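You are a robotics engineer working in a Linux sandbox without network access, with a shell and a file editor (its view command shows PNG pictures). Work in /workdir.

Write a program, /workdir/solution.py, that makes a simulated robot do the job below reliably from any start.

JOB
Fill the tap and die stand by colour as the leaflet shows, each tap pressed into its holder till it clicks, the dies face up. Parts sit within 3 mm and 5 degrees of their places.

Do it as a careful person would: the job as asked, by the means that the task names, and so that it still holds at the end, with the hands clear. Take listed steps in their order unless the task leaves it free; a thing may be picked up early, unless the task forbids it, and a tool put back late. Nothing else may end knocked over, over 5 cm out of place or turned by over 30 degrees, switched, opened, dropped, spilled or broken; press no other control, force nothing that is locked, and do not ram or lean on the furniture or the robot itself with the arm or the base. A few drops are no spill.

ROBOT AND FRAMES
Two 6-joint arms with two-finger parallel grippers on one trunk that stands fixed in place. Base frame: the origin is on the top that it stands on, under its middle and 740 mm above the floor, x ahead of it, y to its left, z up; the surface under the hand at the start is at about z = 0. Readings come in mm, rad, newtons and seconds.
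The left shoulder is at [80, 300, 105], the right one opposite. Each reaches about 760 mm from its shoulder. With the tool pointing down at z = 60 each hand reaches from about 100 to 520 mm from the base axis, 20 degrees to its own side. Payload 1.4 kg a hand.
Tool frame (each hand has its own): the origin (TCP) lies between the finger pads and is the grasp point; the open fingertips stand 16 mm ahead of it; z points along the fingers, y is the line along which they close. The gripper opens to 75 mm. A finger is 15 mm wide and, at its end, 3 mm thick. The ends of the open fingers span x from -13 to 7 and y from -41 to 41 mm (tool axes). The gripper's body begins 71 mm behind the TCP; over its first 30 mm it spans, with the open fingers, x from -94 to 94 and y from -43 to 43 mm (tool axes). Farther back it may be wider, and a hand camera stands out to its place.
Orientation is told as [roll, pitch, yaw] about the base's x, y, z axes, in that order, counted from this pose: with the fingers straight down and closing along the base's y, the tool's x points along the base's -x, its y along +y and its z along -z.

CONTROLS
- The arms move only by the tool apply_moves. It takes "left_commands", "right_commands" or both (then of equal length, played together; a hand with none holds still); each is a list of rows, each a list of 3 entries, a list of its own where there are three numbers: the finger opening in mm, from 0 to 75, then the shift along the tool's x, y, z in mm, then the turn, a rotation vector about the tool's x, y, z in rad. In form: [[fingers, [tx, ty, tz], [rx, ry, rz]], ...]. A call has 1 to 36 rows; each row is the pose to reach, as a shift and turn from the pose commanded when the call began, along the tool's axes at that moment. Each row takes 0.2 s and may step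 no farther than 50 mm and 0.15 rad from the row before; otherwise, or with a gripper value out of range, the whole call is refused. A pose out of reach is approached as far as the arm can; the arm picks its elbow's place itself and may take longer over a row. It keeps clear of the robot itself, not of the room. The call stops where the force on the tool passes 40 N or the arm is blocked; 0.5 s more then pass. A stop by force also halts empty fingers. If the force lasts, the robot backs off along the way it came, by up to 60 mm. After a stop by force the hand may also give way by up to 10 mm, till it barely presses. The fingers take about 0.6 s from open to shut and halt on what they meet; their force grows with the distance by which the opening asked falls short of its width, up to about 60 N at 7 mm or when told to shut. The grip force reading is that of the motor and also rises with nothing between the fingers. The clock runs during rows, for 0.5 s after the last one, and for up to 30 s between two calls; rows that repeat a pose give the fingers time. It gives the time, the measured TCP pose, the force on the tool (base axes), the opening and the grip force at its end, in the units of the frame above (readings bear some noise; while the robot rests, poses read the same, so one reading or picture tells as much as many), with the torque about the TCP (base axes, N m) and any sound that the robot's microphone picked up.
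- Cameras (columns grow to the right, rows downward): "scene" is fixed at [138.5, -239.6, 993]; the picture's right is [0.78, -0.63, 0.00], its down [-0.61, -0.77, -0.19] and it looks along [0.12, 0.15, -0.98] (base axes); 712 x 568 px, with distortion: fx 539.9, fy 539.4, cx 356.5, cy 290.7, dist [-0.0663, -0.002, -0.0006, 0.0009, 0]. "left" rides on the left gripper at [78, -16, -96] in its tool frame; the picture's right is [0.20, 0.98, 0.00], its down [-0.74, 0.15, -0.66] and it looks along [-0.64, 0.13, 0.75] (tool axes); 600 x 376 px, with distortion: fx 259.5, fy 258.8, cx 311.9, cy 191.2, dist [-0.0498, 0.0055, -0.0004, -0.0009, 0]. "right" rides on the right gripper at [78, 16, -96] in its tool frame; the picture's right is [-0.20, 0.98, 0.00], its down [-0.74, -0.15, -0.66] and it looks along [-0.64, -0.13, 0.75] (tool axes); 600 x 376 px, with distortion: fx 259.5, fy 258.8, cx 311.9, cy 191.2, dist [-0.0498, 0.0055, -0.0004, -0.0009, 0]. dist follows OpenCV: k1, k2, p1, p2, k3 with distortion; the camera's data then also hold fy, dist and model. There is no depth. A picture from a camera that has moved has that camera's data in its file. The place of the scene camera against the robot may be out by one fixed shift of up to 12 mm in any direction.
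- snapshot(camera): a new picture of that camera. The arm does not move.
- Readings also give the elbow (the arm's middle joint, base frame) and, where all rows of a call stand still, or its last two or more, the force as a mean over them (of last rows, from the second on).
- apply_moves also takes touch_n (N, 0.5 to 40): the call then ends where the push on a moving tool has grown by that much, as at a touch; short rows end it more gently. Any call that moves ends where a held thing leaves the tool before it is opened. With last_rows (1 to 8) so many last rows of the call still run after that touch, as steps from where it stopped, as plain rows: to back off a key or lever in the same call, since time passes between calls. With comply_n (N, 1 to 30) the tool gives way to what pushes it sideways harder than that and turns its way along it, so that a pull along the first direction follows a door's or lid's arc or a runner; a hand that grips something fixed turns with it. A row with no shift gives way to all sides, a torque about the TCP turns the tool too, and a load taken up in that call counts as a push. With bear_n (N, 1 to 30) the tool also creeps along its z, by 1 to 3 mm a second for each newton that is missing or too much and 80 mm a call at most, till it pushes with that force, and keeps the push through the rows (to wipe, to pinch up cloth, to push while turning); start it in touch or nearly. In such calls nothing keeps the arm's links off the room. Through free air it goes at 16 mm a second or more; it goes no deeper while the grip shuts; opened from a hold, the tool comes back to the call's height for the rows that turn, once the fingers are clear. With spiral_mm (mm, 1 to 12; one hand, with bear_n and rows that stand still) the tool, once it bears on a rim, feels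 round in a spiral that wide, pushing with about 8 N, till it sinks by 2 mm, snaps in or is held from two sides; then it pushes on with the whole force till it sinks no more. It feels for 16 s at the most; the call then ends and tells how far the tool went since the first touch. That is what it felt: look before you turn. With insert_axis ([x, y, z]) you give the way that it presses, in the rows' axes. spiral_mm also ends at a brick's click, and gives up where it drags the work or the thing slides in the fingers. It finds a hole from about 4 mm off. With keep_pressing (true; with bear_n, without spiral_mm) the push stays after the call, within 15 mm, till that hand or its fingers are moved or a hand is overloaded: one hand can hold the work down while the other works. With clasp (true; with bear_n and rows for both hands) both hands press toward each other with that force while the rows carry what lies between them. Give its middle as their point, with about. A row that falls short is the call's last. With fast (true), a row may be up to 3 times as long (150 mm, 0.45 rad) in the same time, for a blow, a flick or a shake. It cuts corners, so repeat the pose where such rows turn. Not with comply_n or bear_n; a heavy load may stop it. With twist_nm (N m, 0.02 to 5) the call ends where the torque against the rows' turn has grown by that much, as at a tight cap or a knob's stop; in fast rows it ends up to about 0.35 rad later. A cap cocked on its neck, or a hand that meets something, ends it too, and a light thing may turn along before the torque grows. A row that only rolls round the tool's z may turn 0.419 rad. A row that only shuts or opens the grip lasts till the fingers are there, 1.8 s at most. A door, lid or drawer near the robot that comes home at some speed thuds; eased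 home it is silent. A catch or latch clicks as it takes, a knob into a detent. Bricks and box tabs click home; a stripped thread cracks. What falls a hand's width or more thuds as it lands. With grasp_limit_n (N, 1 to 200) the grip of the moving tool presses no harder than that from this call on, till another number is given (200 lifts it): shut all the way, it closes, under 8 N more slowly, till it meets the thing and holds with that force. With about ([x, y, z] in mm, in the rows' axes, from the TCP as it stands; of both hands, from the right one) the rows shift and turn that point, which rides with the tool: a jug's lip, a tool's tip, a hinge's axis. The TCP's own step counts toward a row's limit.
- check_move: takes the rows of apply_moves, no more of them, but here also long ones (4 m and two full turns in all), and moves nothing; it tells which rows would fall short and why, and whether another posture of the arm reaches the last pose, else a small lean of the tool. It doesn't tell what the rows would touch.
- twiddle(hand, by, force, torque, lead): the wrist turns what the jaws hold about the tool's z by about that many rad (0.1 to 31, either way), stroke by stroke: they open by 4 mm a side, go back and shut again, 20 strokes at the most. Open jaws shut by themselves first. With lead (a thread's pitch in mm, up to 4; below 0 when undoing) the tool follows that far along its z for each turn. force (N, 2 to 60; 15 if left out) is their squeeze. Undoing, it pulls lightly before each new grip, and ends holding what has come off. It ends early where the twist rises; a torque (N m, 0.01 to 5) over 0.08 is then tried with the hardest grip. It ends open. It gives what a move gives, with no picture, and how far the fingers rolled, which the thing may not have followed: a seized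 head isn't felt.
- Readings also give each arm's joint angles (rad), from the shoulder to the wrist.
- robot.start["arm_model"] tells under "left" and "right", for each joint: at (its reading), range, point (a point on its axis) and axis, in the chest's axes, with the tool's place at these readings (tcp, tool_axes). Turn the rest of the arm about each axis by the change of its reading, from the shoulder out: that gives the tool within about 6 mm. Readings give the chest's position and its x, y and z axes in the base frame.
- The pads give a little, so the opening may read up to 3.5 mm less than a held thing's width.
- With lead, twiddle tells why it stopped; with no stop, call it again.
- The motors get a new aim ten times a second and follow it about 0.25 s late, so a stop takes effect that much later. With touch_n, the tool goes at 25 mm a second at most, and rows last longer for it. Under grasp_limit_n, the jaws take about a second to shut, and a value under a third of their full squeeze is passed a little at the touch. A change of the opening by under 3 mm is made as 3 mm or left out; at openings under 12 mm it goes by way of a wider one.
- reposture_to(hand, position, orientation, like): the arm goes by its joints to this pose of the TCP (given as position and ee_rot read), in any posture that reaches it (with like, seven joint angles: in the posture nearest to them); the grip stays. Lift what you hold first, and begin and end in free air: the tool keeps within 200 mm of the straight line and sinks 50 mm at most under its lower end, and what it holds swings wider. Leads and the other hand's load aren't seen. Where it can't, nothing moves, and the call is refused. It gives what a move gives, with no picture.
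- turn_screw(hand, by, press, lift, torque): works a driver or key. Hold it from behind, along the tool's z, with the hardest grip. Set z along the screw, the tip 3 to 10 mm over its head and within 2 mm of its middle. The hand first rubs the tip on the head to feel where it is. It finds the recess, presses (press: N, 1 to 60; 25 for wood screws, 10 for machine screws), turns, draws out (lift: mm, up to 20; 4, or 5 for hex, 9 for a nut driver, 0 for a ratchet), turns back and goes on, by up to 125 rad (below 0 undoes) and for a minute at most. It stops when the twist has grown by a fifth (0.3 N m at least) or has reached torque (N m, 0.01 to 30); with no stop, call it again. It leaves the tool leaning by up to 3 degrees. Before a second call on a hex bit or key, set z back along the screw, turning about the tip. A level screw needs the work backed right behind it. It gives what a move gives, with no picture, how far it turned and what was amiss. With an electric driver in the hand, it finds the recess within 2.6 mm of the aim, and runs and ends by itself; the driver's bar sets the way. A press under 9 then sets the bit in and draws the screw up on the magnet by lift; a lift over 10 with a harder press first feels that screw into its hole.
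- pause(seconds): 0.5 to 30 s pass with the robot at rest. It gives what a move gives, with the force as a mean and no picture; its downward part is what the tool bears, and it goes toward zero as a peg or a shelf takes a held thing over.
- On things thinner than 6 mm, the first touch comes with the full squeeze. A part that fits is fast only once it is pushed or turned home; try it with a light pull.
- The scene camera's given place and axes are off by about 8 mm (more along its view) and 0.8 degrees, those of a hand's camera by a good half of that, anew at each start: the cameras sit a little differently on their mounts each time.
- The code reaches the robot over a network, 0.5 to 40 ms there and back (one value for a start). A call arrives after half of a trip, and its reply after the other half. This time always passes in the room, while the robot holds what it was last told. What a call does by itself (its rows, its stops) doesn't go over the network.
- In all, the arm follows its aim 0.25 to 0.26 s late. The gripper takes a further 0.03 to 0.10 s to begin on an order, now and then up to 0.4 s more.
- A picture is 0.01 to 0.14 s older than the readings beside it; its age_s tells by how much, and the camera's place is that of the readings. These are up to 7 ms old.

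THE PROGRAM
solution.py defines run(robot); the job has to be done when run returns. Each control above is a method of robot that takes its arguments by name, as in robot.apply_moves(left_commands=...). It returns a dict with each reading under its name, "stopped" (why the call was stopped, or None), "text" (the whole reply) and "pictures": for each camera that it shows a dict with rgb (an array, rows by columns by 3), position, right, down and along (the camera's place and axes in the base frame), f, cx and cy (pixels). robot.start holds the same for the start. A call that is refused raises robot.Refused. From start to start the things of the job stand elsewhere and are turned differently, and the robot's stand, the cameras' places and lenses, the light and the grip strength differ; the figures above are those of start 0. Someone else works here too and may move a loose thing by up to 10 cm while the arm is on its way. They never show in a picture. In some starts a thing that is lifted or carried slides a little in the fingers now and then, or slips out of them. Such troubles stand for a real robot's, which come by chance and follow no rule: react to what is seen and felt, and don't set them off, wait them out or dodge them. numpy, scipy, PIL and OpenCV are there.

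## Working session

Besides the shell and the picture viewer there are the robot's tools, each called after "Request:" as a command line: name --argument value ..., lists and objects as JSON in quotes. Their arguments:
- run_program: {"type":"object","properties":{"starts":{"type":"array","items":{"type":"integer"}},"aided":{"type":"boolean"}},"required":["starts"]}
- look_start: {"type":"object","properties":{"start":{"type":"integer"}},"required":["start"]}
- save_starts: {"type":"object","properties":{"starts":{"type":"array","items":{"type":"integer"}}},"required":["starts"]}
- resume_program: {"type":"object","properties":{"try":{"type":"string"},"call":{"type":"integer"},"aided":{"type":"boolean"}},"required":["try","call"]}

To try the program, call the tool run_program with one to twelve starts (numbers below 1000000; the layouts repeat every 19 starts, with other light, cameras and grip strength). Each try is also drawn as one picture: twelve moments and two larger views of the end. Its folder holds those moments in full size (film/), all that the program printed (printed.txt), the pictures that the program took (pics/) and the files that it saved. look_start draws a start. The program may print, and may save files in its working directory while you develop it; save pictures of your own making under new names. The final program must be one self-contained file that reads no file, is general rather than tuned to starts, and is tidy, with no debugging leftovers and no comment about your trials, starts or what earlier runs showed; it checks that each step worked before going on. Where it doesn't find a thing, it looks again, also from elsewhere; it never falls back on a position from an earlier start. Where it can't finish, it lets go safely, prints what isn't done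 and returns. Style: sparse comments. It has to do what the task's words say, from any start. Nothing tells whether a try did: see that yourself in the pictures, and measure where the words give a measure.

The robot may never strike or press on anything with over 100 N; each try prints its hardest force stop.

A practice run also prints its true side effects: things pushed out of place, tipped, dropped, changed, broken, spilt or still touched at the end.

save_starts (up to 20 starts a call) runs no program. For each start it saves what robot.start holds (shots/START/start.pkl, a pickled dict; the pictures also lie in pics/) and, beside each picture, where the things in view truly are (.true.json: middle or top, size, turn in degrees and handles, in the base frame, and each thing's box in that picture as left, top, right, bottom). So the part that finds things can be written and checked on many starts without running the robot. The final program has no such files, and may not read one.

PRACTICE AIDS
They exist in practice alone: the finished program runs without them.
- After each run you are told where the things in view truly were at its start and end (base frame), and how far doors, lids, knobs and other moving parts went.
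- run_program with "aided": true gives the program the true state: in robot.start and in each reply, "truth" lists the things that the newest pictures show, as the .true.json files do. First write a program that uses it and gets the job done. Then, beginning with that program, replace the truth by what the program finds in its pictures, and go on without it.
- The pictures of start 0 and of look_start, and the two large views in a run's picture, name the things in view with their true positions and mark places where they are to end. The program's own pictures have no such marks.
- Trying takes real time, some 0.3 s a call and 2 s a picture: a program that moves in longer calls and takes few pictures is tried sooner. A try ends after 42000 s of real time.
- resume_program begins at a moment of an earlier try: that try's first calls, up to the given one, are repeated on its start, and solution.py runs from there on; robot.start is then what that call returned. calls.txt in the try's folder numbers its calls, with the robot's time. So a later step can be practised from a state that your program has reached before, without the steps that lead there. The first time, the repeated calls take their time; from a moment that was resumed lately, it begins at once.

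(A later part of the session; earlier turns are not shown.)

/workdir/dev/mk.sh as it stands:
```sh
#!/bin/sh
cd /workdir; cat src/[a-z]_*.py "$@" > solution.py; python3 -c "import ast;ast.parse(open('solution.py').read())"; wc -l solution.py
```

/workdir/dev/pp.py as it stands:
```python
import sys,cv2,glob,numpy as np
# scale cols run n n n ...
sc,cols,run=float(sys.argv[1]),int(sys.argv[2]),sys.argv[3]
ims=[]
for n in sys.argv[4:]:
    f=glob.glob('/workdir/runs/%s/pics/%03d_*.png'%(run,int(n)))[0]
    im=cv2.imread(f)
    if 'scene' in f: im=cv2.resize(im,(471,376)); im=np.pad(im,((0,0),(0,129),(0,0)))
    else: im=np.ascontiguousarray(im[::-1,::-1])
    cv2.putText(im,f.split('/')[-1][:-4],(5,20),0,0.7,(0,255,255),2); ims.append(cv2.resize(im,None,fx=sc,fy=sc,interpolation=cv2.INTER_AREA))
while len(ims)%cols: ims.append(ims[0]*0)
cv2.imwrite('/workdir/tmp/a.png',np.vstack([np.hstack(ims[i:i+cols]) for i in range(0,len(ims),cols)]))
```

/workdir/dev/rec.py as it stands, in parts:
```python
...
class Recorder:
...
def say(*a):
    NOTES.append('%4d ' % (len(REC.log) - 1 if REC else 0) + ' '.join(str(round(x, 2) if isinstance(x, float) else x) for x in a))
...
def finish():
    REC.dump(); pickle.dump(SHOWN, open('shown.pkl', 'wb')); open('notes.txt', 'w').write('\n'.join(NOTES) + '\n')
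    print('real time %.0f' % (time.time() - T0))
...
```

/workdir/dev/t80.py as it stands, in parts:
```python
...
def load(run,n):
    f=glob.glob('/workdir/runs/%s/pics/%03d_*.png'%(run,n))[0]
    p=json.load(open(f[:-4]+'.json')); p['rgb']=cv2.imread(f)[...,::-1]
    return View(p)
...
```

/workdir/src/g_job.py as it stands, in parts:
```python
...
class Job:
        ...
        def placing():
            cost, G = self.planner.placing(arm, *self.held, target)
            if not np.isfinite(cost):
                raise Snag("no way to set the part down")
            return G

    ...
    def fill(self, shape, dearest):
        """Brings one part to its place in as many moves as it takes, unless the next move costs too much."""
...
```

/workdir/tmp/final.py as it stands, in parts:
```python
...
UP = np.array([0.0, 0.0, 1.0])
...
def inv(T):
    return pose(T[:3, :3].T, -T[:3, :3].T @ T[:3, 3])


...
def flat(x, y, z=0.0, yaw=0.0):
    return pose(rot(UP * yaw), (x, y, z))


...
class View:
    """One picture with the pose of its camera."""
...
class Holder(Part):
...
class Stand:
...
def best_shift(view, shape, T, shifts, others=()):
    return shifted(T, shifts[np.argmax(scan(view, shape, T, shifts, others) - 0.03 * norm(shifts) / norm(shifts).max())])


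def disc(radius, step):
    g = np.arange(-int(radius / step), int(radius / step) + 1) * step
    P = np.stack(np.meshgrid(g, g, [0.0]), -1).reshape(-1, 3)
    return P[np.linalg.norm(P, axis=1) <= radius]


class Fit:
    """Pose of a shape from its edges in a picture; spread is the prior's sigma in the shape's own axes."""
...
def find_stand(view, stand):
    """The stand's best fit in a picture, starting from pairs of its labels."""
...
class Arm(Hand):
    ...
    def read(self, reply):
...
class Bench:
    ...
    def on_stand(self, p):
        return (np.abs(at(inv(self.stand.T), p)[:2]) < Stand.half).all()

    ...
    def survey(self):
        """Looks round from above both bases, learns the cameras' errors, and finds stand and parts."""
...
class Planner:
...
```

Request:
run_program --starts '[453,442]' --aided true

```text
start 453: the program ran to its end; ended at 597 s after 442 calls; force stops 0; side effects: none; picture: runs/042_start453/film.png
truly, at the start (base frame, mm): yellow tap holder middle [238.0, -354.0, 23.0], turned -124.0 degrees; yellow banded die middle [492.0, 187.0, 6.0], turned 35.0 degrees; red tap holder middle [561.0, -396.0, 23.0], turned -4.0 degrees; red banded die middle [312.0, 104.0, 7.0], turned -93.0 degrees; green tap holder middle [228.0, -181.0, 23.0], turned -46.0 degrees; green banded die middle [426.0, 86.0, 9.0], turned 55.0 degrees; blue tap holder middle [484.0, -243.0, 23.0], turned 114.0 degrees; blue banded die middle [113.0, 54.0, 11.0], turned -170.0 degrees; yellow ringed tap middle [368.0, -8.0, 49.0], turned -95.0 degrees; red ringed tap middle [239.0, 3.0, 54.0], turned -95.0 degrees; green ringed tap middle [433.0, -14.0, 61.0], turned -95.0 degrees; blue ringed tap middle [304.0, -3.0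, 64.0], turned -95.0 degrees; knurled nut middle [357.0, 338.0, 86.0], turned -90.0 degrees; pipe guide middle [357.0, 383.0, 77.0], turned -90.0 degrees; die head cover middle [357.0, 383.0, 71.0], turned -90.0 degrees; chaser middle [381.0, 407.0, 45.0], turned 45.0 degrees
truly, at the end (base frame, mm): yellow tap holder middle [407.0, -100.0, 29.0], turned -65.0 degrees; yellow banded die middle [347.0, -100.0, 27.0], turned -16.0 degrees; red tap holder middle [407.0, -165.0, 29.0], turned 53.0 degrees; red banded die middle [347.0, -165.0, 29.0], turned -17.0 degrees; green tap holder middle [407.0, -232.0, 29.0], turned -113.0 degrees; green banded die middle [347.0, -232.0, 31.0], turned 69.0 degrees; blue tap holder middle [407.0, -304.0, 29.0], turned 69.0 degrees; blue banded die middle [347.0, -304.0, 33.0], turned 165.0 degrees; yellow ringed tap middle [407.0, -100.0, 72.0], turned -86.0 degrees; red ringed tap middle [407.0, -165.0, 77.0], turned -148.0 degrees; green ringed tap middle [407.0, -232.0, 84.0], turned -121.0 degrees; blue ringed tap middle [407.0, -304.0, 87.0], turned -151.0 degrees; knurled nut middle [357.0, 338.0, 86.0], turned -90.0 degrees; pipe guide middle [357.0, 383.0, 77.0], turned -90.0 degrees; die head cover middle [357.0, 383.0, 71.0], turned -90.0 degrees; scrap tray middle [357.0, 211.0, 15.0], turned -90.0 degrees
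All dies, holders and taps are in place.
real time 634

start 442: the program ran to its end; ended at 763 s after 552 calls; force stops 0; side effects: none; picture: runs/042_start442/film.png
truly, at the start (base frame, mm): yellow tap holder middle [261.0, -342.0, 23.0], turned -32.0 degrees; yellow banded die middle [344.0, 129.0, 6.0], turned 179.0 degrees; red tap holder middle [534.0, -350.0, 23.0], turned -96.0 degrees; red banded die middle [242.0, 164.0, 7.0], turned -47.0 degrees; green tap holder middle [204.0, -206.0, 23.0], turned -134.0 degrees; green banded die middle [443.0, 147.0, 9.0], turned -93.0 degrees; blue tap holder middle [449.0, -358.0, 23.0], turned 75.0 degrees; blue banded die middle [126.0, 177.0, 11.0], turned -51.0 degrees; yellow ringed tap middle [400.0, 66.0, 49.0], turned -91.0 degrees; red ringed tap middle [270.0, 68.0, 54.0], turned -91.0 degrees; green ringed tap middle [465.0, 65.0, 61.0], turned -91.0 degrees; blue ringed tap middle [335.0, 67.0, 64.0], turned -91.0 degrees; knurled nut middle [357.0, 388.0, 86.0], turned -90.0 degrees; scrap tray middle [357.0, 261.0, 15.0], turned -90.0 degrees; chaser middle [333.0, 409.0, 45.0], turned -135.0 degrees; pipe guide middle [357.0, 433.0, 77.0], turned -90.0 degrees
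truly, at the end (base frame, mm): yellow tap holder middle [407.0, -50.0, 29.0], turned -18.0 degrees; yellow banded die middle [347.0, -50.0, 27.0], turned 155.0 degrees; red tap holder middle [407.0, -115.0, 29.0], turned -37.0 degrees; red banded die middle [347.0, -115.0, 29.0], turned -166.0 degrees; green tap holder middle [407.0, -182.0, 29.0], turned -174.0 degrees; green banded die middle [347.0, -182.0, 31.0], turned -177.0 degrees; blue tap holder middle [407.0, -254.0, 29.0], turned 91.0 degrees; blue banded die middle [347.0, -254.0, 33.0], turned 144.0 degrees; yellow ringed tap middle [407.0, -50.0, 72.0], turned -88.0 degrees; red ringed tap middle [407.0, -115.0, 77.0], turned -136.0 degrees; green ringed tap middle [407.0, -182.0, 84.0], turned -114.0 degrees; blue ringed tap middle [407.0, -254.0, 87.0], turned -143.0 degrees; scrap tray middle [357.0, 261.0, 15.0], turned -90.0 degrees; draining block middle [367.0, 67.0, 14.0], turned -91.0 degrees; die head leaflet middle [666.0, 378.0, 133.0], turned -90.0 degrees
All dies, holders and taps are in place.
real time 821
```

```bash
cd /workdir && python3 dev/final.py | tail -1 && cp tmp/final.py solution.py; for s in 453 442; do echo == $s; grep -E "SNAG|SLID|yaw" runs/042_start$s/notes.txt | cut -c1-130; done; grep -A40 "red holder right" runs/042_start453/notes.txt | cut -c1-130 | head -44; python3 - <<'EOF'
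L=[l.split() for l in open('runs/041_start453/calls.txt') if l[0].isdigit()]
print(' '.join('%s'%(l[3][0].upper() if l[3]!='apply_moves' else 'm%.0f'%(10*(float(l[1])-float(p[1])))) for p,l in zip(L[205:330],L[206:331])))
EOF
```

```text
lines 2258 longest [128, 129, 129, 130, 130, 130, 130, 131, 131, 131, 132, 135] over 140: 0
== 453
  42 yellow die left (yaw 20 tilt 20) 6.7 [ 332.2 -102.    22. ]
  80 red die right (yaw -48 tilt 0) 9.7 [ 331.4 -167.    22. ]
 107 green die right (yaw 23 tilt 20) 5.9 [ 330.3 -234.2   22. ]
 138 blue die right (yaw -12 tilt 0) 4.3 [ 329.2 -306.1   22. ]
 150   SLID 0.96 44 [2.1 0.2 4.2] [ 0.  24.7  0.6]
 165 yellow holder right (yaw -55 tilt 10) 2.5 [ 391.8 -103.4    6. ]
 192 red holder right (yaw -11 tilt 20) 5.2 [ 390.8 -168.2    6. ]
 221 green holder right (yaw 25 tilt 0) 2.2 [ 389.9 -235.2    6. ]
 252 blue holder right (yaw 43 tilt 10) 2.5 [ 388.9 -307.2    6. ]
 274 yellow tap right (yaw 20 tilt 20) 3.4 [ 391.9 -103.2   28. ]
 313 red tap right (yaw 73 tilt 10) 2.6 [ 390.9 -168.2   28. ]
 355 green tap right (yaw 38 tilt 20) 3.0 [ 389.9 -235.1   28. ]
 396 blue tap right (yaw 52 tilt 20) 2.6 [ 388.9 -307.    28. ]
== 442
  44 red die left (yaw -14 tilt 20) 6.2 [ 339.2 -124.2   22. ]
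  47 SNAG the part is not where it was
  57 red die left (yaw 8 tilt 32) 10.6 [150. -90.   0.]
  75 red die right (yaw 66 tilt 0) 3.3 [ 339.2 -123.8   22. ]
 101 green die left (yaw 0 tilt 10) 9.2 [165. -30.   0.]
 120 green die right (yaw 68 tilt 0) 2.7 [ 337.2 -190.9   22. ]
 146 blue die left (yaw -26 tilt 0) 7.8 [135. -15.   0.]
 165 blue die right (yaw 75 tilt 0) 2.4 [ 334.9 -262.9   22. ]
 193 yellow die left (yaw -64 tilt 40) 15.7 [195. -75.   0.]
 213 yellow die right (yaw 59 tilt 10) 3.7 [340.6 -58.7  22. ]
 238 yellow holder right (yaw 21 tilt 10) 2.3 [400.6 -60.4   6. ]
 268 red holder right (yaw -19 tilt 20) 4.7 [ 398.8 -125.3    6. ]
 298 green holder right (yaw 9 tilt 0) 2.7 [ 396.8 -192.3    6. ]
 323 blue holder right (yaw -10 tilt 10) 3.4 [ 394.9 -264.2    6. ]
 363 yellow tap right (yaw 34 tilt 20) 4.8 [400.5 -60.4  28. ]
 406 red tap right (yaw 72 tilt 20) 3.1 [ 398.7 -125.4   28. ]
 447 green tap right (yaw 41 tilt 32) 9.0 [ 396.8 -192.5   28. ]
 483 blue tap right (yaw 52 tilt 20) 3.1 [ 394.8 -264.5   28. ]
 494 SNAG the arm was stopped
 503 blue tap right (yaw 52 tilt 20) 3.0 [ 394.8 -264.5   28. ]
 192 red holder right (yaw -11 tilt 20) 5.2 [ 390.8 -168.2    6. ]
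 194   spot 0.94 84 [-0.6  2.2 -0.3]
 196   spot 0.9 80 [-0.1  1.  -1. ]
 196   at grasp [  4.2   0.5 -17.8]
 198     pulse [ 0.5  1.1 -2.2] [ 0.   0.   7.2 -8.7 -6.3  0. ] [ -3.8  -1.6  20.9 -12.4  -9.9   0.2]
 199     pulse [2.9 0.7 3.7] [  0.    0.  -10.1   0.   -7.3   0. ] [ -0.8   0.7 -10.5  -0.3  -6.7  -0. ]
 200   spot 0.9 69 [-0.4 -0.3 -0. ]
 200   at grasp [-0.4 -0.9  1.4]
 201   gap 37.4 51.8
 202   in hand 1.0 36 [-0.1 -0.2  0. ] [ 1.2 -3.4 -0.5]
 205   in hand 0.72 26 [ 0.2 -0.  -0.1] [-2.8 -2.7  1. ]
 205   stand 0.95 90 [-1.1  1.6  1.1]
 205   ERR [17.2  1.5 -1.8] rim [ 389.8 -166.5   27.1]
 205   miss [0.9 5.2 0. ] 2.74 tilt 1.4
 207     pulse [-0.1  0.5  0.9] [  0.  -11.7   0.    0.   -2.1   0. ] [ -2.7 -15.2   0.6  -1.9  -2.    0.2]
 208     pulse [-0.5  0.9 -0.1] [ 0.   0.   0.   0.  -4.8  0. ] [-0.5  0.8 -0.8  0.2 -6.6 -0.2]
 209   in hand 0.82 30 [ 0.2 -0.1 -0.2] [-1.2 -3.9  0.4]
 209   stand 0.94 86 [-0.4 -0.   0.3]
 209   ERR [16.3  3.4 -1.1] rim [ 390.5 -168.1   26.3]
 209   miss [ 0.8 -1.6  0. ] -1.34 tilt 0.9
 210     pulse [ 0.8 -1.6 -0.3] [0.  3.1 0.  0.  8.4 0. ] [-0.7  4.1  0.3  0.3  7.1 -0.3]
 211   in hand 0.76 27 [ 0.2 -0.  -0.2] [ 0.3 -0.2 -0.1]
 211   stand 0.94 86 [-0.4 -0.4  0.1]
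 211   ERR [16.1  3.9 -1.6] rim [ 390.5 -168.5   26.1]
 211   miss [ 0.5 -0.3  0. ] 0.0 tilt 0.3
 212   lower -5 [-0.3 -0.1 -2.1]
 213   lower -9 [-0.2 -0.4 -6.7]
 214   sink 12 [ -0.1   0.2 -14.2] [3.7, 0.4, -2.8] False
 215   sink 19 [ -0.2   0.4 -19.2] [0.8, 0.6, 1.2] False
 216   sink 24 [ -0.6   0.8 -19.7] [0.7, -0.9, 5.8] False
 219   TRUE red tap holder [407.0, -165.0, 29.0] tilt 0 [6.0, 52.0]
 220   seated? red holder 0.91 68 0.83 0.3 0.4
 221 green holder right (yaw 25 tilt 0) 2.2 [ 389.9 -235.2    6. ]
 223   spot 0.87 79 [-0.4 -0.7  0.5]
 225   spot 0.96 90 [ 0.6  0.1 -0.4]
 225   at grasp [  1.3   1.  -13.8]
 227   spot 0.91 83 [ 0.5 -0.1 -0.2]
 227   at grasp [-0.6  0.2  0.4]
 228   gap 37.0 52.0
 229   in hand 0.88 47 [-0.5 -0.1  0. ] [ -0.8 -17.3  -0. ]
 232   in hand 0.87 46 [ 0.1 -0.   0.1] [-1.3 -0.1 -0. ]
m9 S m20 S m15 m48 S m15 m10 m10 m9 m10 S m16 m10 m9 m10 m9 S m21 m52 S m15 m9 m10 m9 S m15 m10 m9 m14 m9 m10 S m15 m9 m10 m10 S m14 m10 m9 m14 m9 m10 S m16 S m16 m9 m10 m9 m10 S m16 m9 S m15 m10 m9 m14 m9 m10 S m15 m9 S m15 m10 m9 m14 m9 m10 S m15 m9 m10 m9 S m14 m9 m10 m9 m10 S m15 m9 S m15 m10 m9 m14 m9 m10 S m14 m9 S m15 m9 m10 m13 m10 m9 S m14 m10 m9 m10 m9 m12 S m14 m10 m9 m14 m9 m10 S m14 m10 m10 S m15 m10
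```

```bash
cd /workdir && export OMP_NUM_THREADS=1 OPENBLAS_NUM_THREADS=1; cat runs/041_start453/pics/260_right.json | head -c 900; echo; cat > dev/t90.py <<'EOF'
exec(open('/workdir/dev/lib.py').read())
run,lo,hi,col=sys.argv[1],int(sys.argv[2]),int(sys.argv[3]),int(sys.argv[4])
st=Stand(); h=Holder(col); rel=None; ims=[]
for f in sorted(glob.glob(f'/workdir/runs/{run}/pics/*_right.png')):
    n=int(os.path.basename(f)[:3])
    if not lo<=n<=hi: continue
    j=json.load(open(f[:-3]+'json')); j['rgb']=cv2.imread(f)[...,::-1]; v=View(j)
    S0=flat(364.5,float(sys.argv[5]))
    fits=[]
    g=find_stand(v,st)
    cands=[g.T] if g else []
    if rel is not None: cands.append(Sprev)
    cands.append(best_shift(v,st,S0,disc(40,3)))
    for T in cands:
        T=Fit(v,st,T,[0.05]*3+[15]*3,reaches=(10,8,5)).T; fits.append(Fit(v,st,T,[0.05]*3+[15]*3))
    s=max(fits,key=lambda f:f.count); Sprev=s.T
    seat=s.T@flat(*(h.place+UP*(h.depth+4)))
    out=[]
    for T in [seat]+([v.T@rel] if rel is not None else []):
        T=best_shift(v,h,T,np.vstack([disc(10,1.5)+UP*z for z in (-8,-4,0,4,8)]))
        out.append(Fit(v,h,T,[0.1]*3+[5]*3,[(Plinth,T@flat(0,0,-8))],(5,4,3,2)))
    o=max(out,key=lambda f:f.count); rel=inv(v.T)@o.T
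    D=inv(seat)@o.T; C=inv(seat)@v.T
    print(n,'stand %.2f'%s.support,'holder %.2f'%o.support,'foot',D[:3,3].round(1),'lean',np.degrees(D[:2,2]).round(1),'| in cam',rel[:3,3].round(1),np.degrees(rel[:3,2]).round(1),'| cam pitch read %.1f seen %.1f roll read %.1f seen %.1f'%(np.degrees(np.arcsin(v.T[2,2])),np.degrees(np.arcsin(C[2,2])),np.degrees(np.arcsin(v.T[2,0])),np.degrees(np.arcsin(C[2,0]))))
EOF
python3 dev/t90.py 041_start453 252 486 1 -205 | cut -c1-200
```

```text
{"position": [342.7, -91.4, 157.0], "right": [0.7686, 0.6323, 0.0981], "down": [0.3546, -0.5486, 0.7572], "along": [0.5326, -0.5471, -0.6458], "f": 259.5, "cx": 311.9, "cy": 191.2, "fy": 258.8, "dist": [-0.0498, 0.0055, -0.0004, -0.0009, 0], "model": "radial", "age_s": 0.031}
252 stand 0.69 holder 0.72 foot [2.7 1.1 0.6] lean [-0.8 -0.2] | in cam [ -0.8 -30.7 150.8] [  4.9  49.1 -29.2] | cam pitch read -26.3 seen -29.8 roll read 4.2 seen 4.6
255 stand 0.64 holder 0.68 foot [-2.9 -1.5  7.7] lean [1.3 0.3] | in cam [  0.1 -27.9 154.9] [  2.9  42.8 -37.9] | cam pitch read -40.4 seen -42.1 roll read 4.8 seen 1.7
260 stand 0.65 holder 0.65 foot [0.1 0.7 0.7] lean [ 0.5 -0. ] | in cam [  0.3 -27.9 155.2] [  2.6  42.8 -38. ] | cam pitch read -40.2 seen -41.9 roll read 5.6 seen 2.3
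268 stand 0.59 holder 0.62 foot [-1.7  0.5 -1.1] lean [2.1 0.9] | in cam [ -0.2 -27.8 154.5] [  3.4  42.6 -38.1] | cam pitch read -40.7 seen -42.4 roll read 4.5 seen 1.2
273 stand 0.64 holder 0.60 foot [-0.3  0.4  0.9] lean [1.7 0.8] | in cam [ -0.2 -27.8 155.2] [  3.6  42.7 -38.1] | cam pitch read -40.5 seen -42.2 roll read 5.1 seen 1.8
280 stand 0.59 holder 0.62 foot [-3.8 -0.8 -0.8] lean [3.2 1.3] | in cam [ -0.2 -27.7 154.9] [  3.5  42.6 -38.1] | cam pitch read -41.2 seen -42.9 roll read 3.5 seen 0.2
282 stand 0.65 holder 0.60 foot [ 0.9 -1.4  2. ] lean [0.8 0.4] | in cam [ -0.1 -27.9 155. ] [  3.3  42.7 -38. ] | cam pitch read -40.0 seen -41.9 roll read 5.8 seen 2.4
289 stand 0.65 holder 0.65 foot [ 2.2 -3.1  1.9] lean [0.6 1.1] | in cam [ -0.2 -27.7 154.8] [  3.5  42.6 -38.2] | cam pitch read -39.6 seen -41.3 roll read 5.7 seen 2.3
292 stand 0.65 holder 0.62 foot [ 1.9 -1.2 -0.4] lean [0.7 0.6] | in cam [  0.  -27.6 155.9] [  3.3  42.4 -38.4] | cam pitch read -40.5 seen -42.2 roll read 5.7 seen 2.4
299 stand 0.66 holder 0.60 foot [ 3.8 -0.8  4.2] lean [1.5 0.7] | in cam [ -0.  -27.6 155.6] [  3.3  42.5 -38.3] | cam pitch read -40.7 seen -42.4 roll read 5.1 seen 1.8
302 stand 0.65 holder 0.64 foot [1.7 0.9 2.1] lean [2.8 0.6] | in cam [ -0.3 -27.6 155.1] [  3.7  42.5 -38.2] | cam pitch read -41.6 seen -43.3 roll read 4.5 seen 1.1
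310 stand 0.64 holder 0.64 foot [ 0.5 -0.1  1.7] lean [3.9 0.8] | in cam [ -0.1 -27.7 154.8] [  3.4  42.7 -38.1] | cam pitch read -42.1 seen -43.6 roll read 3.0 seen -0.1
315 stand 0.61 holder 0.66 foot [-2.4  1.6  0.6] lean [1.  0.3] | in cam [ -0.2 -27.5 154.8] [  3.4  42.5 -38.3] | cam pitch read -40.6 seen -42.3 roll read 6.0 seen 2.4
321 stand 0.59 holder 0.62 foot [-1.3 -2.1  0.1] lean [0.6 1. ] | in cam [ -0.1 -27.7 154.9] [  3.3  42.6 -38.1] | cam pitch read -39.6 seen -41.4 roll read 5.6 seen 2.2
324 stand 0.63 holder 0.65 foot [-0.3 -1.7  0. ] lean [0.4 1.1] | in cam [ -0.2 -27.5 155.5] [  3.5  42.4 -38.4] | cam pitch read -39.8 seen -41.5 roll read 5.9 seen 2.5
332 stand 0.62 holder 0.66 foot [-0.4 -1.5  2.1] lean [1.5 1.2] | in cam [ -0.3 -27.7 155.4] [  3.6  42.7 -38.1] | cam pitch read -40.1 seen -41.8 roll read 5.1 seen 1.7
335 stand 0.64 holder 0.62 foot [-1.4  1.9  2.6] lean [1.7 0.1] | in cam [ -0.2 -27.6 155.3] [  3.5  42.6 -38.2] | cam pitch read -41.2 seen -42.9 roll read 5.5 seen 2.1
342 stand 0.59 holder 0.59 foot [-3.4  1.4  0.9] lean [3.4 0.2] | in cam [ -0.3 -27.8 154.5] [  3.6  42.9 -37.9] | cam pitch read -41.8 seen -43.5 roll read 4.1 seen 0.8
349 stand 0.65 holder 0.62 foot [ 2.5 -2.7  1.7] lean [0.2 1. ] | in cam [ -0.3 -27.5 155.2] [  3.7  42.5 -38.3] | cam pitch read -39.5 seen -41.3 roll read 6.3 seen 2.9
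357 stand 0.64 holder 0.63 foot [ 2.  -2.8 -0.3] lean [1.5 1.2] | in cam [ -0.1 -27.6 155.2] [  3.6  42.6 -38.1] | cam pitch read -40.1 seen -41.8 roll read 5.1 seen 1.6
361 stand 0.64 holder 0.59 foot [ 0.4 -0.7  0.2] lean [2.  0.5] | in cam [ -0.2 -27.6 155.4] [  3.7  42.6 -38.1] | cam pitch read -40.9 seen -42.6 roll read 5.2 seen 1.8
370 stand 0.65 holder 0.65 foot [ 1.2 -0.9  6.6] lean [1.5 0.6] | in cam [ -0.1 -27.8 154.6] [  3.6  42.9 -37.8] | cam pitch read -40.0 seen -41.9 roll read 5.4 seen 2.0
377 stand 0.64 holder 0.60 foot [-0.5  1.3  0.4] lean [1.1 0.2] | in cam [ -0.1 -27.6 155.1] [  3.4  42.7 -38. ] | cam pitch read -40.4 seen -42.2 roll read 5.8 seen 2.4
379 stand 0.65 holder 0.62 foot [ 0.8 -0.3  0.3] lean [1.1 0.5] | in cam [ -0.1 -27.8 155. ] [  3.4  43.  -37.7] | cam pitch read -39.9 seen -41.6 roll read 5.7 seen 2.3
387 stand 0.62 holder 0.64 foot [-0.7 -0.9  1.6] lean [2.2 1.1] | in cam [ -0.1 -27.6 154.7] [  3.4  42.8 -37.9] | cam pitch read -40.3 seen -42.1 roll read 4.5 seen 1.1
390 stand 0.62 holder 0.62 foot [-0.7  0.6  1.9] lean [2.2 1.2] | in cam [ -0.2 -27.4 155.2] [  3.7  42.5 -38.3] | cam pitch read -40.8 seen -42.5 roll read 4.8 seen 1.2
393 stand 0.63 holder 0.62 foot [ 0.4 -0.5 -0.4] lean [2.1 1. ] | in cam [ -0.1 -27.5 155.3] [  3.4  42.7 -38. ] | cam pitch read -40.5 seen -42.2 roll read 4.5 seen 1.2
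396 stand 0.63 holder 0.63 foot [-0.1  0.8 -0.5] lean [2.2 1.2] | in cam [ -0.2 -27.4 155.6] [  3.7  42.4 -38.3] | cam pitch read -41.0 seen -42.6 roll read 4.7 seen 1.3
403 stand 0.64 holder 0.61 foot [-0.   1.3  2.6] lean [3.1 0.9] | in cam [ -0.  -27.5 155.4] [  3.4  42.7 -38. ] | cam pitch read -41.3 seen -43.1 roll read 3.8 seen 0.5
405 stand 0.64 holder 0.65 foot [ 0.3  0.2 -0.5] lean [1.5 0.8] | in cam [ -0.4 -27.6 154.7] [  3.8  42.9 -37.8] | cam pitch read -39.8 seen -41.7 roll read 5.7 seen 2.2
408 stand 0.65 holder 0.66 foot [ 2.8 -2.3  3.4] lean [0. 1.] | in cam [ -0.1 -27.7 154.7] [  3.5  42.9 -37.8] | cam pitch read -38.9 seen -40.6 roll read 6.2 seen 2.9
414 stand 0.65 holder 0.62 foot [ 1.2 -1.1  0.9] lean [0.8 0.9] | in cam [ -0.2 -27.7 154.9] [  3.6  42.9 -37.8] | cam pitch read -39.5 seen -41.2 roll read 5.9 seen 2.4
421 stand 0.63 holder 0.61 foot [ 0.9 -2.   0.5] lean [2.2 1.6] | in cam [ -0.2 -27.5 155.1] [  3.7  42.8 -38. ] | cam pitch read -40.0 seen -41.8 roll read 4.4 seen 1.0
424 stand 0.63 holder 0.70 foot [1.1 0.6 1.2] lean [2.3 0.7] | in cam [ -0.3 -27.6 154.7] [  3.7  43.  -37.7] | cam pitch read -40.5 seen -42.2 roll read 5.0 seen 1.6
431 stand 0.64 holder 0.71 foot [-0.5 -0.2  1.1] lean [3.4 1.1] | in cam [ -0.4 -27.6 155. ] [  3.9  42.9 -37.8] | cam pitch read -40.9 seen -42.8 roll read 4.0 seen 0.6
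434 stand 0.63 holder 0.64 foot [ 0.2 -2.2  1.5] lean [0.4 0.6] | in cam [ -0.1 -27.6 155. ] [  3.5  42.9 -37.8] | cam pitch read -39.3 seen -41.0 roll read 6.2 seen 2.9
438 stand 0.62 holder 0.64 foot [-0.9 -1.   0.9] lean [0.6 0.4] | in cam [ -0.1 -27.4 155.1] [  3.6  42.7 -38. ] | cam pitch read -39.8 seen -41.7 roll read 6.2 seen 2.9
446 stand 0.65 holder 0.62 foot [3.5 0.6 3.6] lean [1.2 0.8] | in cam [ -0.1 -27.4 155.6] [  3.6  42.6 -38.1] | cam pitch read -40.1 seen -41.9 roll read 5.5 seen 2.2
451 stand 0.60 holder 0.65 foot [-1.2  1.9 -0.1] lean [2.5 0.2] | in cam [  0.  -27.3 155.5] [  3.4  42.7 -38.1] | cam pitch read -41.5 seen -43.2 roll read 4.7 seen 1.3
458 stand 0.63 holder 0.66 foot [-1.6  1.9  2.3] lean [3.7 0.6] | in cam [ -0.3 -27.4 155.3] [  3.9  42.7 -38. ] | cam pitch read -41.8 seen -43.5 roll read 3.9 seen 0.7
465 stand 0.64 holder 0.64 foot [ 2.5 -4.7  1.9] lean [1.1 1.6] | in cam [ -0.5 -27.6 155.2] [  4.3  42.9 -37.7] | cam pitch read -39.0 seen -40.8 roll read 5.8 seen 2.4
468 stand 0.63 holder 0.67 foot [ 2.  -2.6  0.8] lean [1.  0.7] | in cam [ -0.2 -27.7 154.8] [  3.6  43.  -37.7] | cam pitch read -39.5 seen -41.3 roll read 5.8 seen 2.4
479 stand 0.64 holder 0.63 foot [ 2.  -5.3  0.4] lean [-0.5  1.4] | in cam [ -0.5 -27.2 155.5] [  4.1  42.6 -38.1] | cam pitch read -38.6 seen -40.4 roll read 6.9 seen 3.6
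482 stand 0.67 holder 0.63 foot [0.8 0.6 2.3] lean [-0.1 -0.4] | in cam [ -0.3 -27.3 155.6] [  3.8  42.6 -38.1] | cam pitch read -40.1 seen -41.9 roll read 7.5 seen 4.1
486 stand 0.63 holder 0.65 foot [ 0.8 -0.5 -0.1] lean [ 0.1 -0.3] | in cam [ -0.1 -27.4 155.4] [  3.6  42.8 -37.9] | cam pitch read -39.9 seen -41.7 roll read 7.0 seen 3.7
```

```bash
cd /workdir && export OMP_NUM_THREADS=1 OPENBLAS_NUM_THREADS=1; python3 - <<'EOF'
import json,numpy as np
M=np.array([[-0.20,0.98,0],[-0.74,-0.15,-0.66],[-0.64,-0.13,0.75]]).T
for run,ns in (('041_start453',(245,260,393,522)),('039_start442',(312,324,337,361,389,415,430))):
  for n in ns:
    j=json.load(open(f'/workdir/runs/{run}/pics/{n}_right.json')); G=np.array([j['right'],j['down'],j['along']]).T@np.linalg.inv(M)
    print(run,n,'yaw %d tilt %d'%(np.degrees(np.arctan2(-G[0,1],G[1,1])),np.degrees(np.arctan2(-G[2,0],-G[2,2]))),(np.array(j['position'])-G@[78,16,-96]).round())
EOF
sed -n '/^class Arm/,/    def read/p' solution.py; python3 dev/pp.py 0.55 4 039_start442 303 317 327 344 374 404 430 439
```

```text
041_start453 245 yaw 44 tilt 22 [ 406. -160.   76.]
041_start453 260 yaw -39 tilt 9 [ 408. -158.   74.]
041_start453 393 yaw -38 tilt 8 [ 409. -157.   72.]
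041_start453 522 yaw -38 tilt 0 [ 408. -160.   67.]
039_start442 312 yaw 42 tilt 16 [ 404. -112.   77.]
039_start442 324 yaw 42 tilt 15 [ 402. -110.   77.]
039_start442 337 yaw 42 tilt 15 [ 406. -109.   77.]
039_start442 361 yaw 42 tilt 16 [ 405. -110.   76.]
039_start442 389 yaw 42 tilt 17 [ 407. -106.   77.]
039_start442 415 yaw 42 tilt 17 [ 401. -110.   76.]
039_start442 430 yaw 61 tilt 17 [193. -59.  62.]
class Arm(Hand):
    """Moves one arm in joint space, leading each joint by its friction and by the load."""
    STIFFNESS = np.array([80, 80, 80, 10, 10, 10]) * 1e3
    FRICTION = np.array([6, 13, 17, 14, 12, 17]) * 1e-3
    BREAKAWAY = np.array([13, 33, 26, 25, 20, 18]) * 1e-3
    SCATTER = np.array([2.5, 4, 4.5, 2, 1.5, 2]) * 1e-3
    LINK_BALLS, UPPER_BALLS, BODY_BALLS = 8, 12, 30

    def __init__(self, robot, side):
        super().__init__(robot.start, side)
        self.robot, self.opening, self.load, self.clicked = robot, 75.0, None, False
        self.stick, self.kick = self.FRICTION.copy(), np.tile(self.BREAKAWAY, (2, 1))
        self.way, self.doubt = np.zeros(6), np.ones(6)
        self.read(robot.start)
        self.aim, self.came_by = self.q.copy(), self.q[None]

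    def read(self, reply):
```

View /workdir/tmp/a.png

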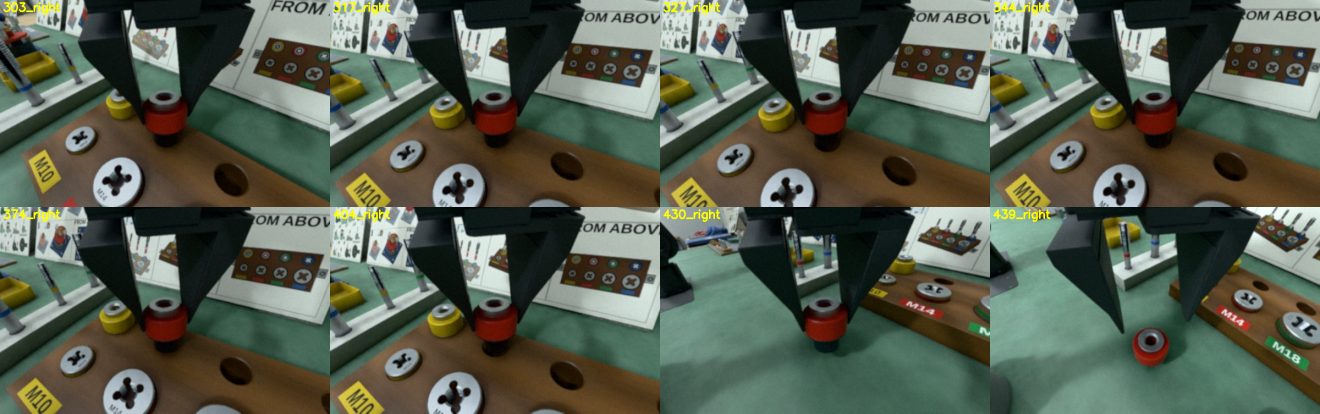

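```bash
cd /workdir && export OMP_NUM_THREADS=1 OPENBLAS_NUM_THREADS=1; python3 dev/t90.py 039_start442 293 425 1 -155 | cut -c1-200; python3 - <<'EOF'
L=[l.split() for l in open('runs/039_start442/calls.txt') if l[0].isdigit()]
print(' '.join('%s'%(l[3][0].upper() if l[3]!='apply_moves' else 'm%.0f'%(10*(float(l[1])-float(p[1])))) for p,l in zip(L[255:400],L[256:401])))
EOF
cat > dev/e19.py <<'EOF'


def run(robot):
    global REC
    REC = Recorder(robot)
    try:
        job = Job(REC); b = job.bench; b.survey(); placing = job.planner.placing
        def forced(arm, shape, held, target):
            if b.on_stand(target[:3, 3]):
                d = target[:2, 3] - arm.chain.base
                job.planner.TURNS = np.radians([YAW[shape.colour]]) - np.arctan2(d[1], d[0])
            r = placing(arm, shape, held, target); job.planner.TURNS = Planner.TURNS
            return r if np.isfinite(r[0]) else placing(arm, shape, held, target)
        YAW = (-30, -39, -39, -39)
        job.planner.placing = forced
        for s in b.shapes[4:8]: job.fill(s, np.inf)
    except Exception: say(traceback.format_exc()); print(traceback.format_exc()[-400:])
    finish()
EOF
sh dev/mk.sh dev/rec.py dev/e19.py
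```

```text
293 stand 0.11 holder 0.02 foot [-3.5  5.1  0.8] lean [-0.1 -0.1] | in cam [108.4  26.3 241.1] [  8.   51.2 -24.4] | cam pitch read -27.1 seen -25.1 roll read 5.7 seen 8.1
296 stand 0.63 holder 0.79 foot [ 2.7 -1.3  3. ] lean [ 0.3 -0.9] | in cam [ -8.1 -35.3 141.8] [  3.2  49.  -29.5] | cam pitch read -27.9 seen -30.7 roll read 5.6 seen 4.1
299 stand 0.66 holder 0.83 foot [ 0.7 -4.9 14.2] lean [6. 6.] | in cam [ -8.1 -35.3 142.5] [  3.2  48.8 -29.9] | cam pitch read -37.3 seen -40.0 roll read 3.6 seen 2.6
303 stand 0.63 holder 0.62 foot [ 3.5  0.5 -1. ] lean [-2.3  0.7] | in cam [ -9.5 -32.  147.4] [  5.7  42.3 -38.2] | cam pitch read -37.8 seen -40.7 roll read 4.9 seen 3.6
306 stand 0.62 holder 0.66 foot [1.1 3.2 7.3] lean [-6.5 -2.5] | in cam [ -9. -32. 147.] [  4.8  42.3 -38.3] | cam pitch read -32.3 seen -35.1 roll read 5.2 seen 3.8
312 stand 0.63 holder 0.70 foot [ 4.  -0.6  2.1] lean [-7.3 -2.7] | in cam [ -8.7 -31.8 147.8] [  4.3  42.1 -38.6] | cam pitch read -32.3 seen -34.7 roll read 4.5 seen 3.0
317 stand 0.66 holder 0.74 foot [3.4 1.1 2. ] lean [-7.8 -3. ] | in cam [ -9.1 -31.5 147.9] [  4.9  41.7 -38.9] | cam pitch read -32.3 seen -34.6 roll read 5.1 seen 3.6
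324 stand 0.61 holder 0.66 foot [0.7 0.  1.6] lean [-5.7 -2.2] | in cam [ -8.9 -31.7 147.2] [  4.6  42.1 -38.5] | cam pitch read -33.5 seen -36.3 roll read 5.2 seen 3.7
327 stand 0.60 holder 0.74 foot [7.3 3.3 1.9] lean [-7.6 -2.6] | in cam [ -9.2 -31.4 147.9] [  5.   41.8 -38.9] | cam pitch read -32.3 seen -34.9 roll read 5.1 seen 3.6
329 stand 0.62 holder 0.72 foot [1.1 1.  1.9] lean [1.1 0.1] | in cam [ -8.1 -34.4 144. ] [  3.1  47.3 -32.1] | cam pitch read -32.5 seen -35.0 roll read 5.2 seen 3.6
337 stand 0.61 holder 0.74 foot [-0.5  0.3  1.7] lean [2.8 1. ] | in cam [ -8.  -34.5 143.6] [  2.9  47.7 -31.6] | cam pitch read -33.8 seen -36.5 roll read 5.2 seen 3.5
344 stand 0.61 holder 0.52 foot [ 2.6  2.1 -3.9] lean [-2.1 -0.2] | in cam [ -9.7 -36.  148.5] [  4.8  46.  -33.8] | cam pitch read -32.1 seen -34.3 roll read 5.5 seen 4.0
351 stand 0.62 holder 0.69 foot [2.  2.2 0.3] lean [-6.  -2.7] | in cam [ -8.9 -32.  146.4] [  4.7  42.6 -38.1] | cam pitch read -32.7 seen -35.1 roll read 5.6 seen 4.1
354 stand 0.63 holder 0.71 foot [5.  0.8 1.1] lean [-6.5 -2.2] | in cam [ -8.8 -32.  146.9] [  4.5  42.4 -38.2] | cam pitch read -32.5 seen -35.1 roll read 4.8 seen 3.2
359 stand 0.64 holder 0.76 foot [ 1.8 -2.   0.9] lean [-0.3 -0.1] | in cam [ -8.1 -34.  144.5] [  3.   46.6 -33.2] | cam pitch read -32.7 seen -35.1 roll read 4.5 seen 2.9
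361 stand 0.63 holder 0.71 foot [ 5.  -0.1  1. ] lean [-7.  -1.9] | in cam [ -9.1 -31.8 147.4] [  5.   42.3 -38.3] | cam pitch read -32.6 seen -35.0 roll read 4.7 seen 3.1
368 stand 0.64 holder 0.74 foot [ 0.4 -1.7  3.6] lean [1.  1.1] | in cam [ -8.3 -34.2 144.1] [  3.6  47.1 -32.5] | cam pitch read -33.2 seen -36.0 roll read 4.7 seen 3.1
374 stand 0.63 holder 0.79 foot [-4.5 -2.3  1.9] lean [4.  2.3] | in cam [ -8.  -34.9 141.6] [  3.5  48.5 -30.3] | cam pitch read -34.0 seen -36.6 roll read 5.2 seen 3.5
381 stand 0.64 holder 0.68 foot [ 0.2 -0.8  3.5] lean [-4.6 -1.1] | in cam [ -9.  -31.8 147.4] [  4.9  42.2 -38.5] | cam pitch read -35.1 seen -37.8 roll read 5.2 seen 3.6
389 stand 0.62 holder 0.70 foot [1.  1.9 3. ] lean [3.5 0.4] | in cam [ -7.6 -35.1 141.5] [  2.3  48.9 -29.8] | cam pitch read -32.0 seen -34.5 roll read 5.2 seen 3.7
399 stand 0.62 holder 0.70 foot [-0.3  0.3  3.7] lean [1.4 0.6] | in cam [ -7.9 -35.  142.2] [  2.9  48.8 -30. ] | cam pitch read -30.2 seen -33.0 roll read 4.8 seen 3.1
404 stand 0.64 holder 0.76 foot [-1.1 -2.2  2.2] lean [2.6 1.6] | in cam [ -7.9 -35.3 140.4] [  3.   49.6 -28.5] | cam pitch read -30.6 seen -32.9 roll read 4.5 seen 3.0
407 stand 0.62 holder 0.67 foot [3.7 1.5 1.3] lean [-8.3 -2.8] | in cam [ -9.2 -31.8 147. ] [  5.2  42.3 -38.3] | cam pitch read -30.9 seen -33.4 roll read 5.0 seen 3.4
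415 stand 0.61 holder 0.66 foot [0.1 0.1 0.6] lean [-6.1 -2.8] | in cam [ -8.6 -32.1 146.5] [  4.1  42.6 -38. ] | cam pitch read -32.2 seen -34.9 roll read 5.0 seen 3.5
421 stand 0.66 holder 0.65 foot [3.3 1.2 1.4] lean [-6.7 -2.5] | in cam [ -8.9 -32.4 145.9] [  4.6  43.1 -37.5] | cam pitch read -31.5 seen -33.9 roll read 4.8 seen 3.4
m11 S m16 S m17 m52 S m22 m21 S m18 m11 m12 S m22 m21 S m17 m12 m14 m11 S m17 m11 m14 m11 S m17 m11 m11 m16 m11 m11 S m16 m12 S m17 S m18 m12 m12 m17 m12 m11 S m16 m11 m12 m11 m14 m11 S m16 m11 m12 m15 m11 m11 S m16 m22 S m16 m11 m12 S m17 S m17 m12 m13 m15 m12 m11 S m20 m11 m12 m11 m11 S m17 m11 m12 m15 m11 m12 S m16 m12 m11 m14 m12 m11 S m17 m11 m11 m15 m14 m15 m15 m11 m14 S m16 m14 m11 m11 S m16 m12 S m16 m12 m11 m15 m14 m11 S m16 m11 m11 m22 m12 S m16 m11 m12 m15 m12 m11 m17 m56 S m16 m12 m11 m11 m16 m19 m36 S m20
2374 solution.py
```

Request:
run_program --starts '[453]' --aided true

```text
start 453: the program ran to its end; ended at 351 s after 219 calls; force stops 0; side effects: none; picture: runs/043_start453/film.png
truly, at the start (base frame, mm): yellow tap holder middle [238.0, -354.0, 23.0], turned -124.0 degrees; yellow banded die middle [492.0, 187.0, 6.0], turned 35.0 degrees; red tap holder middle [561.0, -396.0, 23.0], turned -4.0 degrees; red banded die middle [312.0, 104.0, 7.0], turned -93.0 degrees; green tap holder middle [228.0, -181.0, 23.0], turned -46.0 degrees; green banded die middle [426.0, 86.0, 9.0], turned 55.0 degrees; blue tap holder middle [484.0, -243.0, 23.0], turned 114.0 degrees; blue banded die middle [113.0, 54.0, 11.0], turned -170.0 degrees; yellow ringed tap middle [368.0, -8.0, 49.0], turned -95.0 degrees; red ringed tap middle [239.0, 3.0, 54.0], turned -95.0 degrees; green ringed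 tap middle [433.0, -14.0, 61.0], turned -95.0 degrees; blue ringed tap middle [304.0, -3.0, 64.0], turned -95.0 degrees; knurled nut middle [357.0, 338.0, 86.0], turned -90.0 degrees; pipe guide middle [357.0, 383.0, 77.0], turned -90.0 degrees; die head cover middle [357.0, 383.0, 71.0], turned -90.0 degrees; chaser middle [381.0, 407.0, 45.0], turned 45.0 degrees
truly, at the end (base frame, mm): yellow tap holder middle [407.0, -100.0, 29.0], turned -112.0 degrees; red tap holder middle [407.0, -165.0, 29.0], turned -28.0 degrees; red banded die middle [312.0, 104.0, 7.0], turned -93.0 degrees; green tap holder middle [407.0, -232.0, 29.0], turned -111.0 degrees; green banded die middle [426.0, 86.0, 9.0], turned 55.0 degrees; blue tap holder middle [407.0, -304.0, 29.0], turned -56.0 degrees; blue banded die middle [113.0, 54.0, 11.0], turned -170.0 degrees; yellow ringed tap middle [368.0, -8.0, 49.0], turned -95.0 degrees; red ringed tap middle [239.0, 3.0, 54.0], turned -95.0 degrees; green ringed tap middle [433.0, -14.0, 61.0], turned -95.0 degrees; blue ringed tap middle [304.0, -3.0, 64.0], turned -95.0 degrees; pipe guide middle [357.0, 383.0, 77.0], turned -90.0 degrees; die head cover middle [357.0, 383.0, 71.0], turned -90.0 degrees; scrap tray middle [357.0, 211.0, 15.0], turned -90.0 degrees; tap set leaflet middle [668.0, -120.0, 133.0], turned -94.0 degrees; draining block middle [336.0, -6.0, 14.0], turned -95.0 degrees
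real time 367
```

```bash
cd /workdir && export OMP_NUM_THREADS=1 OPENBLAS_NUM_THREADS=1; python3 dev/final.py >/dev/null && cp tmp/final.py solution.py; grep -E "SNAG|SLID|yaw|miss|in hand" runs/043_start453/notes.txt | cut -c1-110 | head -50; python3 - <<'EOF'
import cv2,numpy as np
rows=[]
for run,ns in (('041_start453',(239,245,252,255,260,393)),('039_start442',(290,296,299,303,317,374))):
    ims=[]
    for n in ns:
        im=np.ascontiguousarray(cv2.imread(f'/workdir/runs/{run}/pics/{n}_right.png')[::-1,::-1][140:280,235:345])
        im=cv2.resize((255*(im/255.)**0.7).astype(np.uint8),None,fx=3,fy=3,interpolation=cv2.INTER_CUBIC)
        for y in range(0,420,60): im[y,::4]=(0,255,255)
        cv2.putText(im,str(n),(5,20),0,0.7,(0,255,255),2); ims.append(im)
    rows.append(np.hstack(ims))
cv2.imwrite('/workdir/tmp/a.png',np.vstack(rows))
EOF
```

```text
  44 yellow holder right (yaw -43 tilt 0) 3.4 [ 391.8 -102.4    6. ]
  53   in hand 0.92 48 [-0.3 -0.2  0.3] [  1.2 -11.8   0. ]
  56   in hand 0.93 50 [-0.2  0.1 -0.2] [ 2.5 -5.7  0. ]
  56   miss [1.1 5.3 0. ] -16.19 tilt 0.9
  63   in hand 0.96 52 [-0.2  0.  -0.2] [ 1.8 -7.7  0. ]
  63   miss [ 0.8 -0.9  0. ] 2.23 tilt 1.0
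  65   in hand 0.96 51 [-0.2  0.  -0.2] [ 1.2 -7.4  0. ]
  65   miss [-0.1  0.1  0. ] 2.46 tilt 0.8
  74 red holder right (yaw -11 tilt 20) 7.9 [ 390.7 -167.7    6. ]
  83   in hand 1.0 39 [-0.5 -0.2 -0. ] [ 2.6 -3.7 -1. ]
  86   SLID 0.77 43 [0.9 0.1 2.7] [ -3.8 -40.    1.3]
  86   miss [0.7 1.3 0. ] 3.09 tilt 1.4
  91   in hand 0.8 44 [ 0.1 -0.   0. ] [-1.3  1.6  0.4]
  91   miss [-0.2 -0.6  0. ] -1.53 tilt 1.3
 101 green holder right (yaw 25 tilt 0) 2.2 [ 390.  -234.5    6. ]
 109   in hand 0.92 52 [-0.4 -0.1 -0.4] [  3.1 -16.2   0. ]
 112   in hand 0.85 47 [-0.   0.  -0.2] [-1.5 -3.2 -0. ]
 112   miss [1.8 0.9 0. ] -10.33 tilt 0.8
 115   in hand 0.94 52 [-0.2 -0.2  0.1] [ 0.8 -2.9 -0. ]
 115   miss [-1.   0.7  0. ] 0.29 tilt 0.6
 118   in hand 0.91 50 [-0.2 -0.   0. ] [-2.6 -4.2 -0.1]
 118   miss [-0.4  0.3  0. ] -0.0 tilt 0.4
 127 blue holder right (yaw 43 tilt 10) 2.9 [ 388.7 -306.6    6. ]
 135   in hand 0.86 46 [-0.1 -0.2 -0.2] [ 4.2 -3.9 -0.8]
 137 SNAG the arm was stopped
 145 blue holder right (yaw 102 tilt -42) 51.2 [ 165.  -165.    18.9]
 155   in hand 0.0 0 [-0.  0.  0.] [-0.  0. -0.]
 158   in hand 0.0 0 [-0.  0. -0.] [-0. -0.  0.]
 165 blue holder left (yaw -90 tilt 48) 17.2 [  90. -105.    0.]
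 180   in hand 0.97 58 [0.  0.3 0.2] [-2.2 -0.2 -1.6]
 183   in hand 1.0 60 [ 0.2 -0.  -0.9] [ 1.4 -7.1  1.3]
 190 blue holder right (yaw 45 tilt 0) 2.2 [ 389.1 -306.2    6. ]
 200   in hand 0.82 44 [-0.5 -0.2 -0.1] [  4.3 -11.9  -0. ]
 203   in hand 0.87 48 [-0.1  0.1 -0. ] [-3.4 -4.  -0. ]
 203   miss [2.2 0.1 0. ] -8.75 tilt 0.4
 206   in hand 0.9 49 [-0.1  0.   0. ] [-3.  -2.1 -0.1]
 206   miss [-0.9  1.7  0. ] -1.25 tilt 0.3
 209   in hand 0.91 49 [-0.1  0.   0.1] [-4.  -1.9 -0.1]
 209   miss [ 0.2 -0.4  0. ] -1.02 tilt 0.5
```

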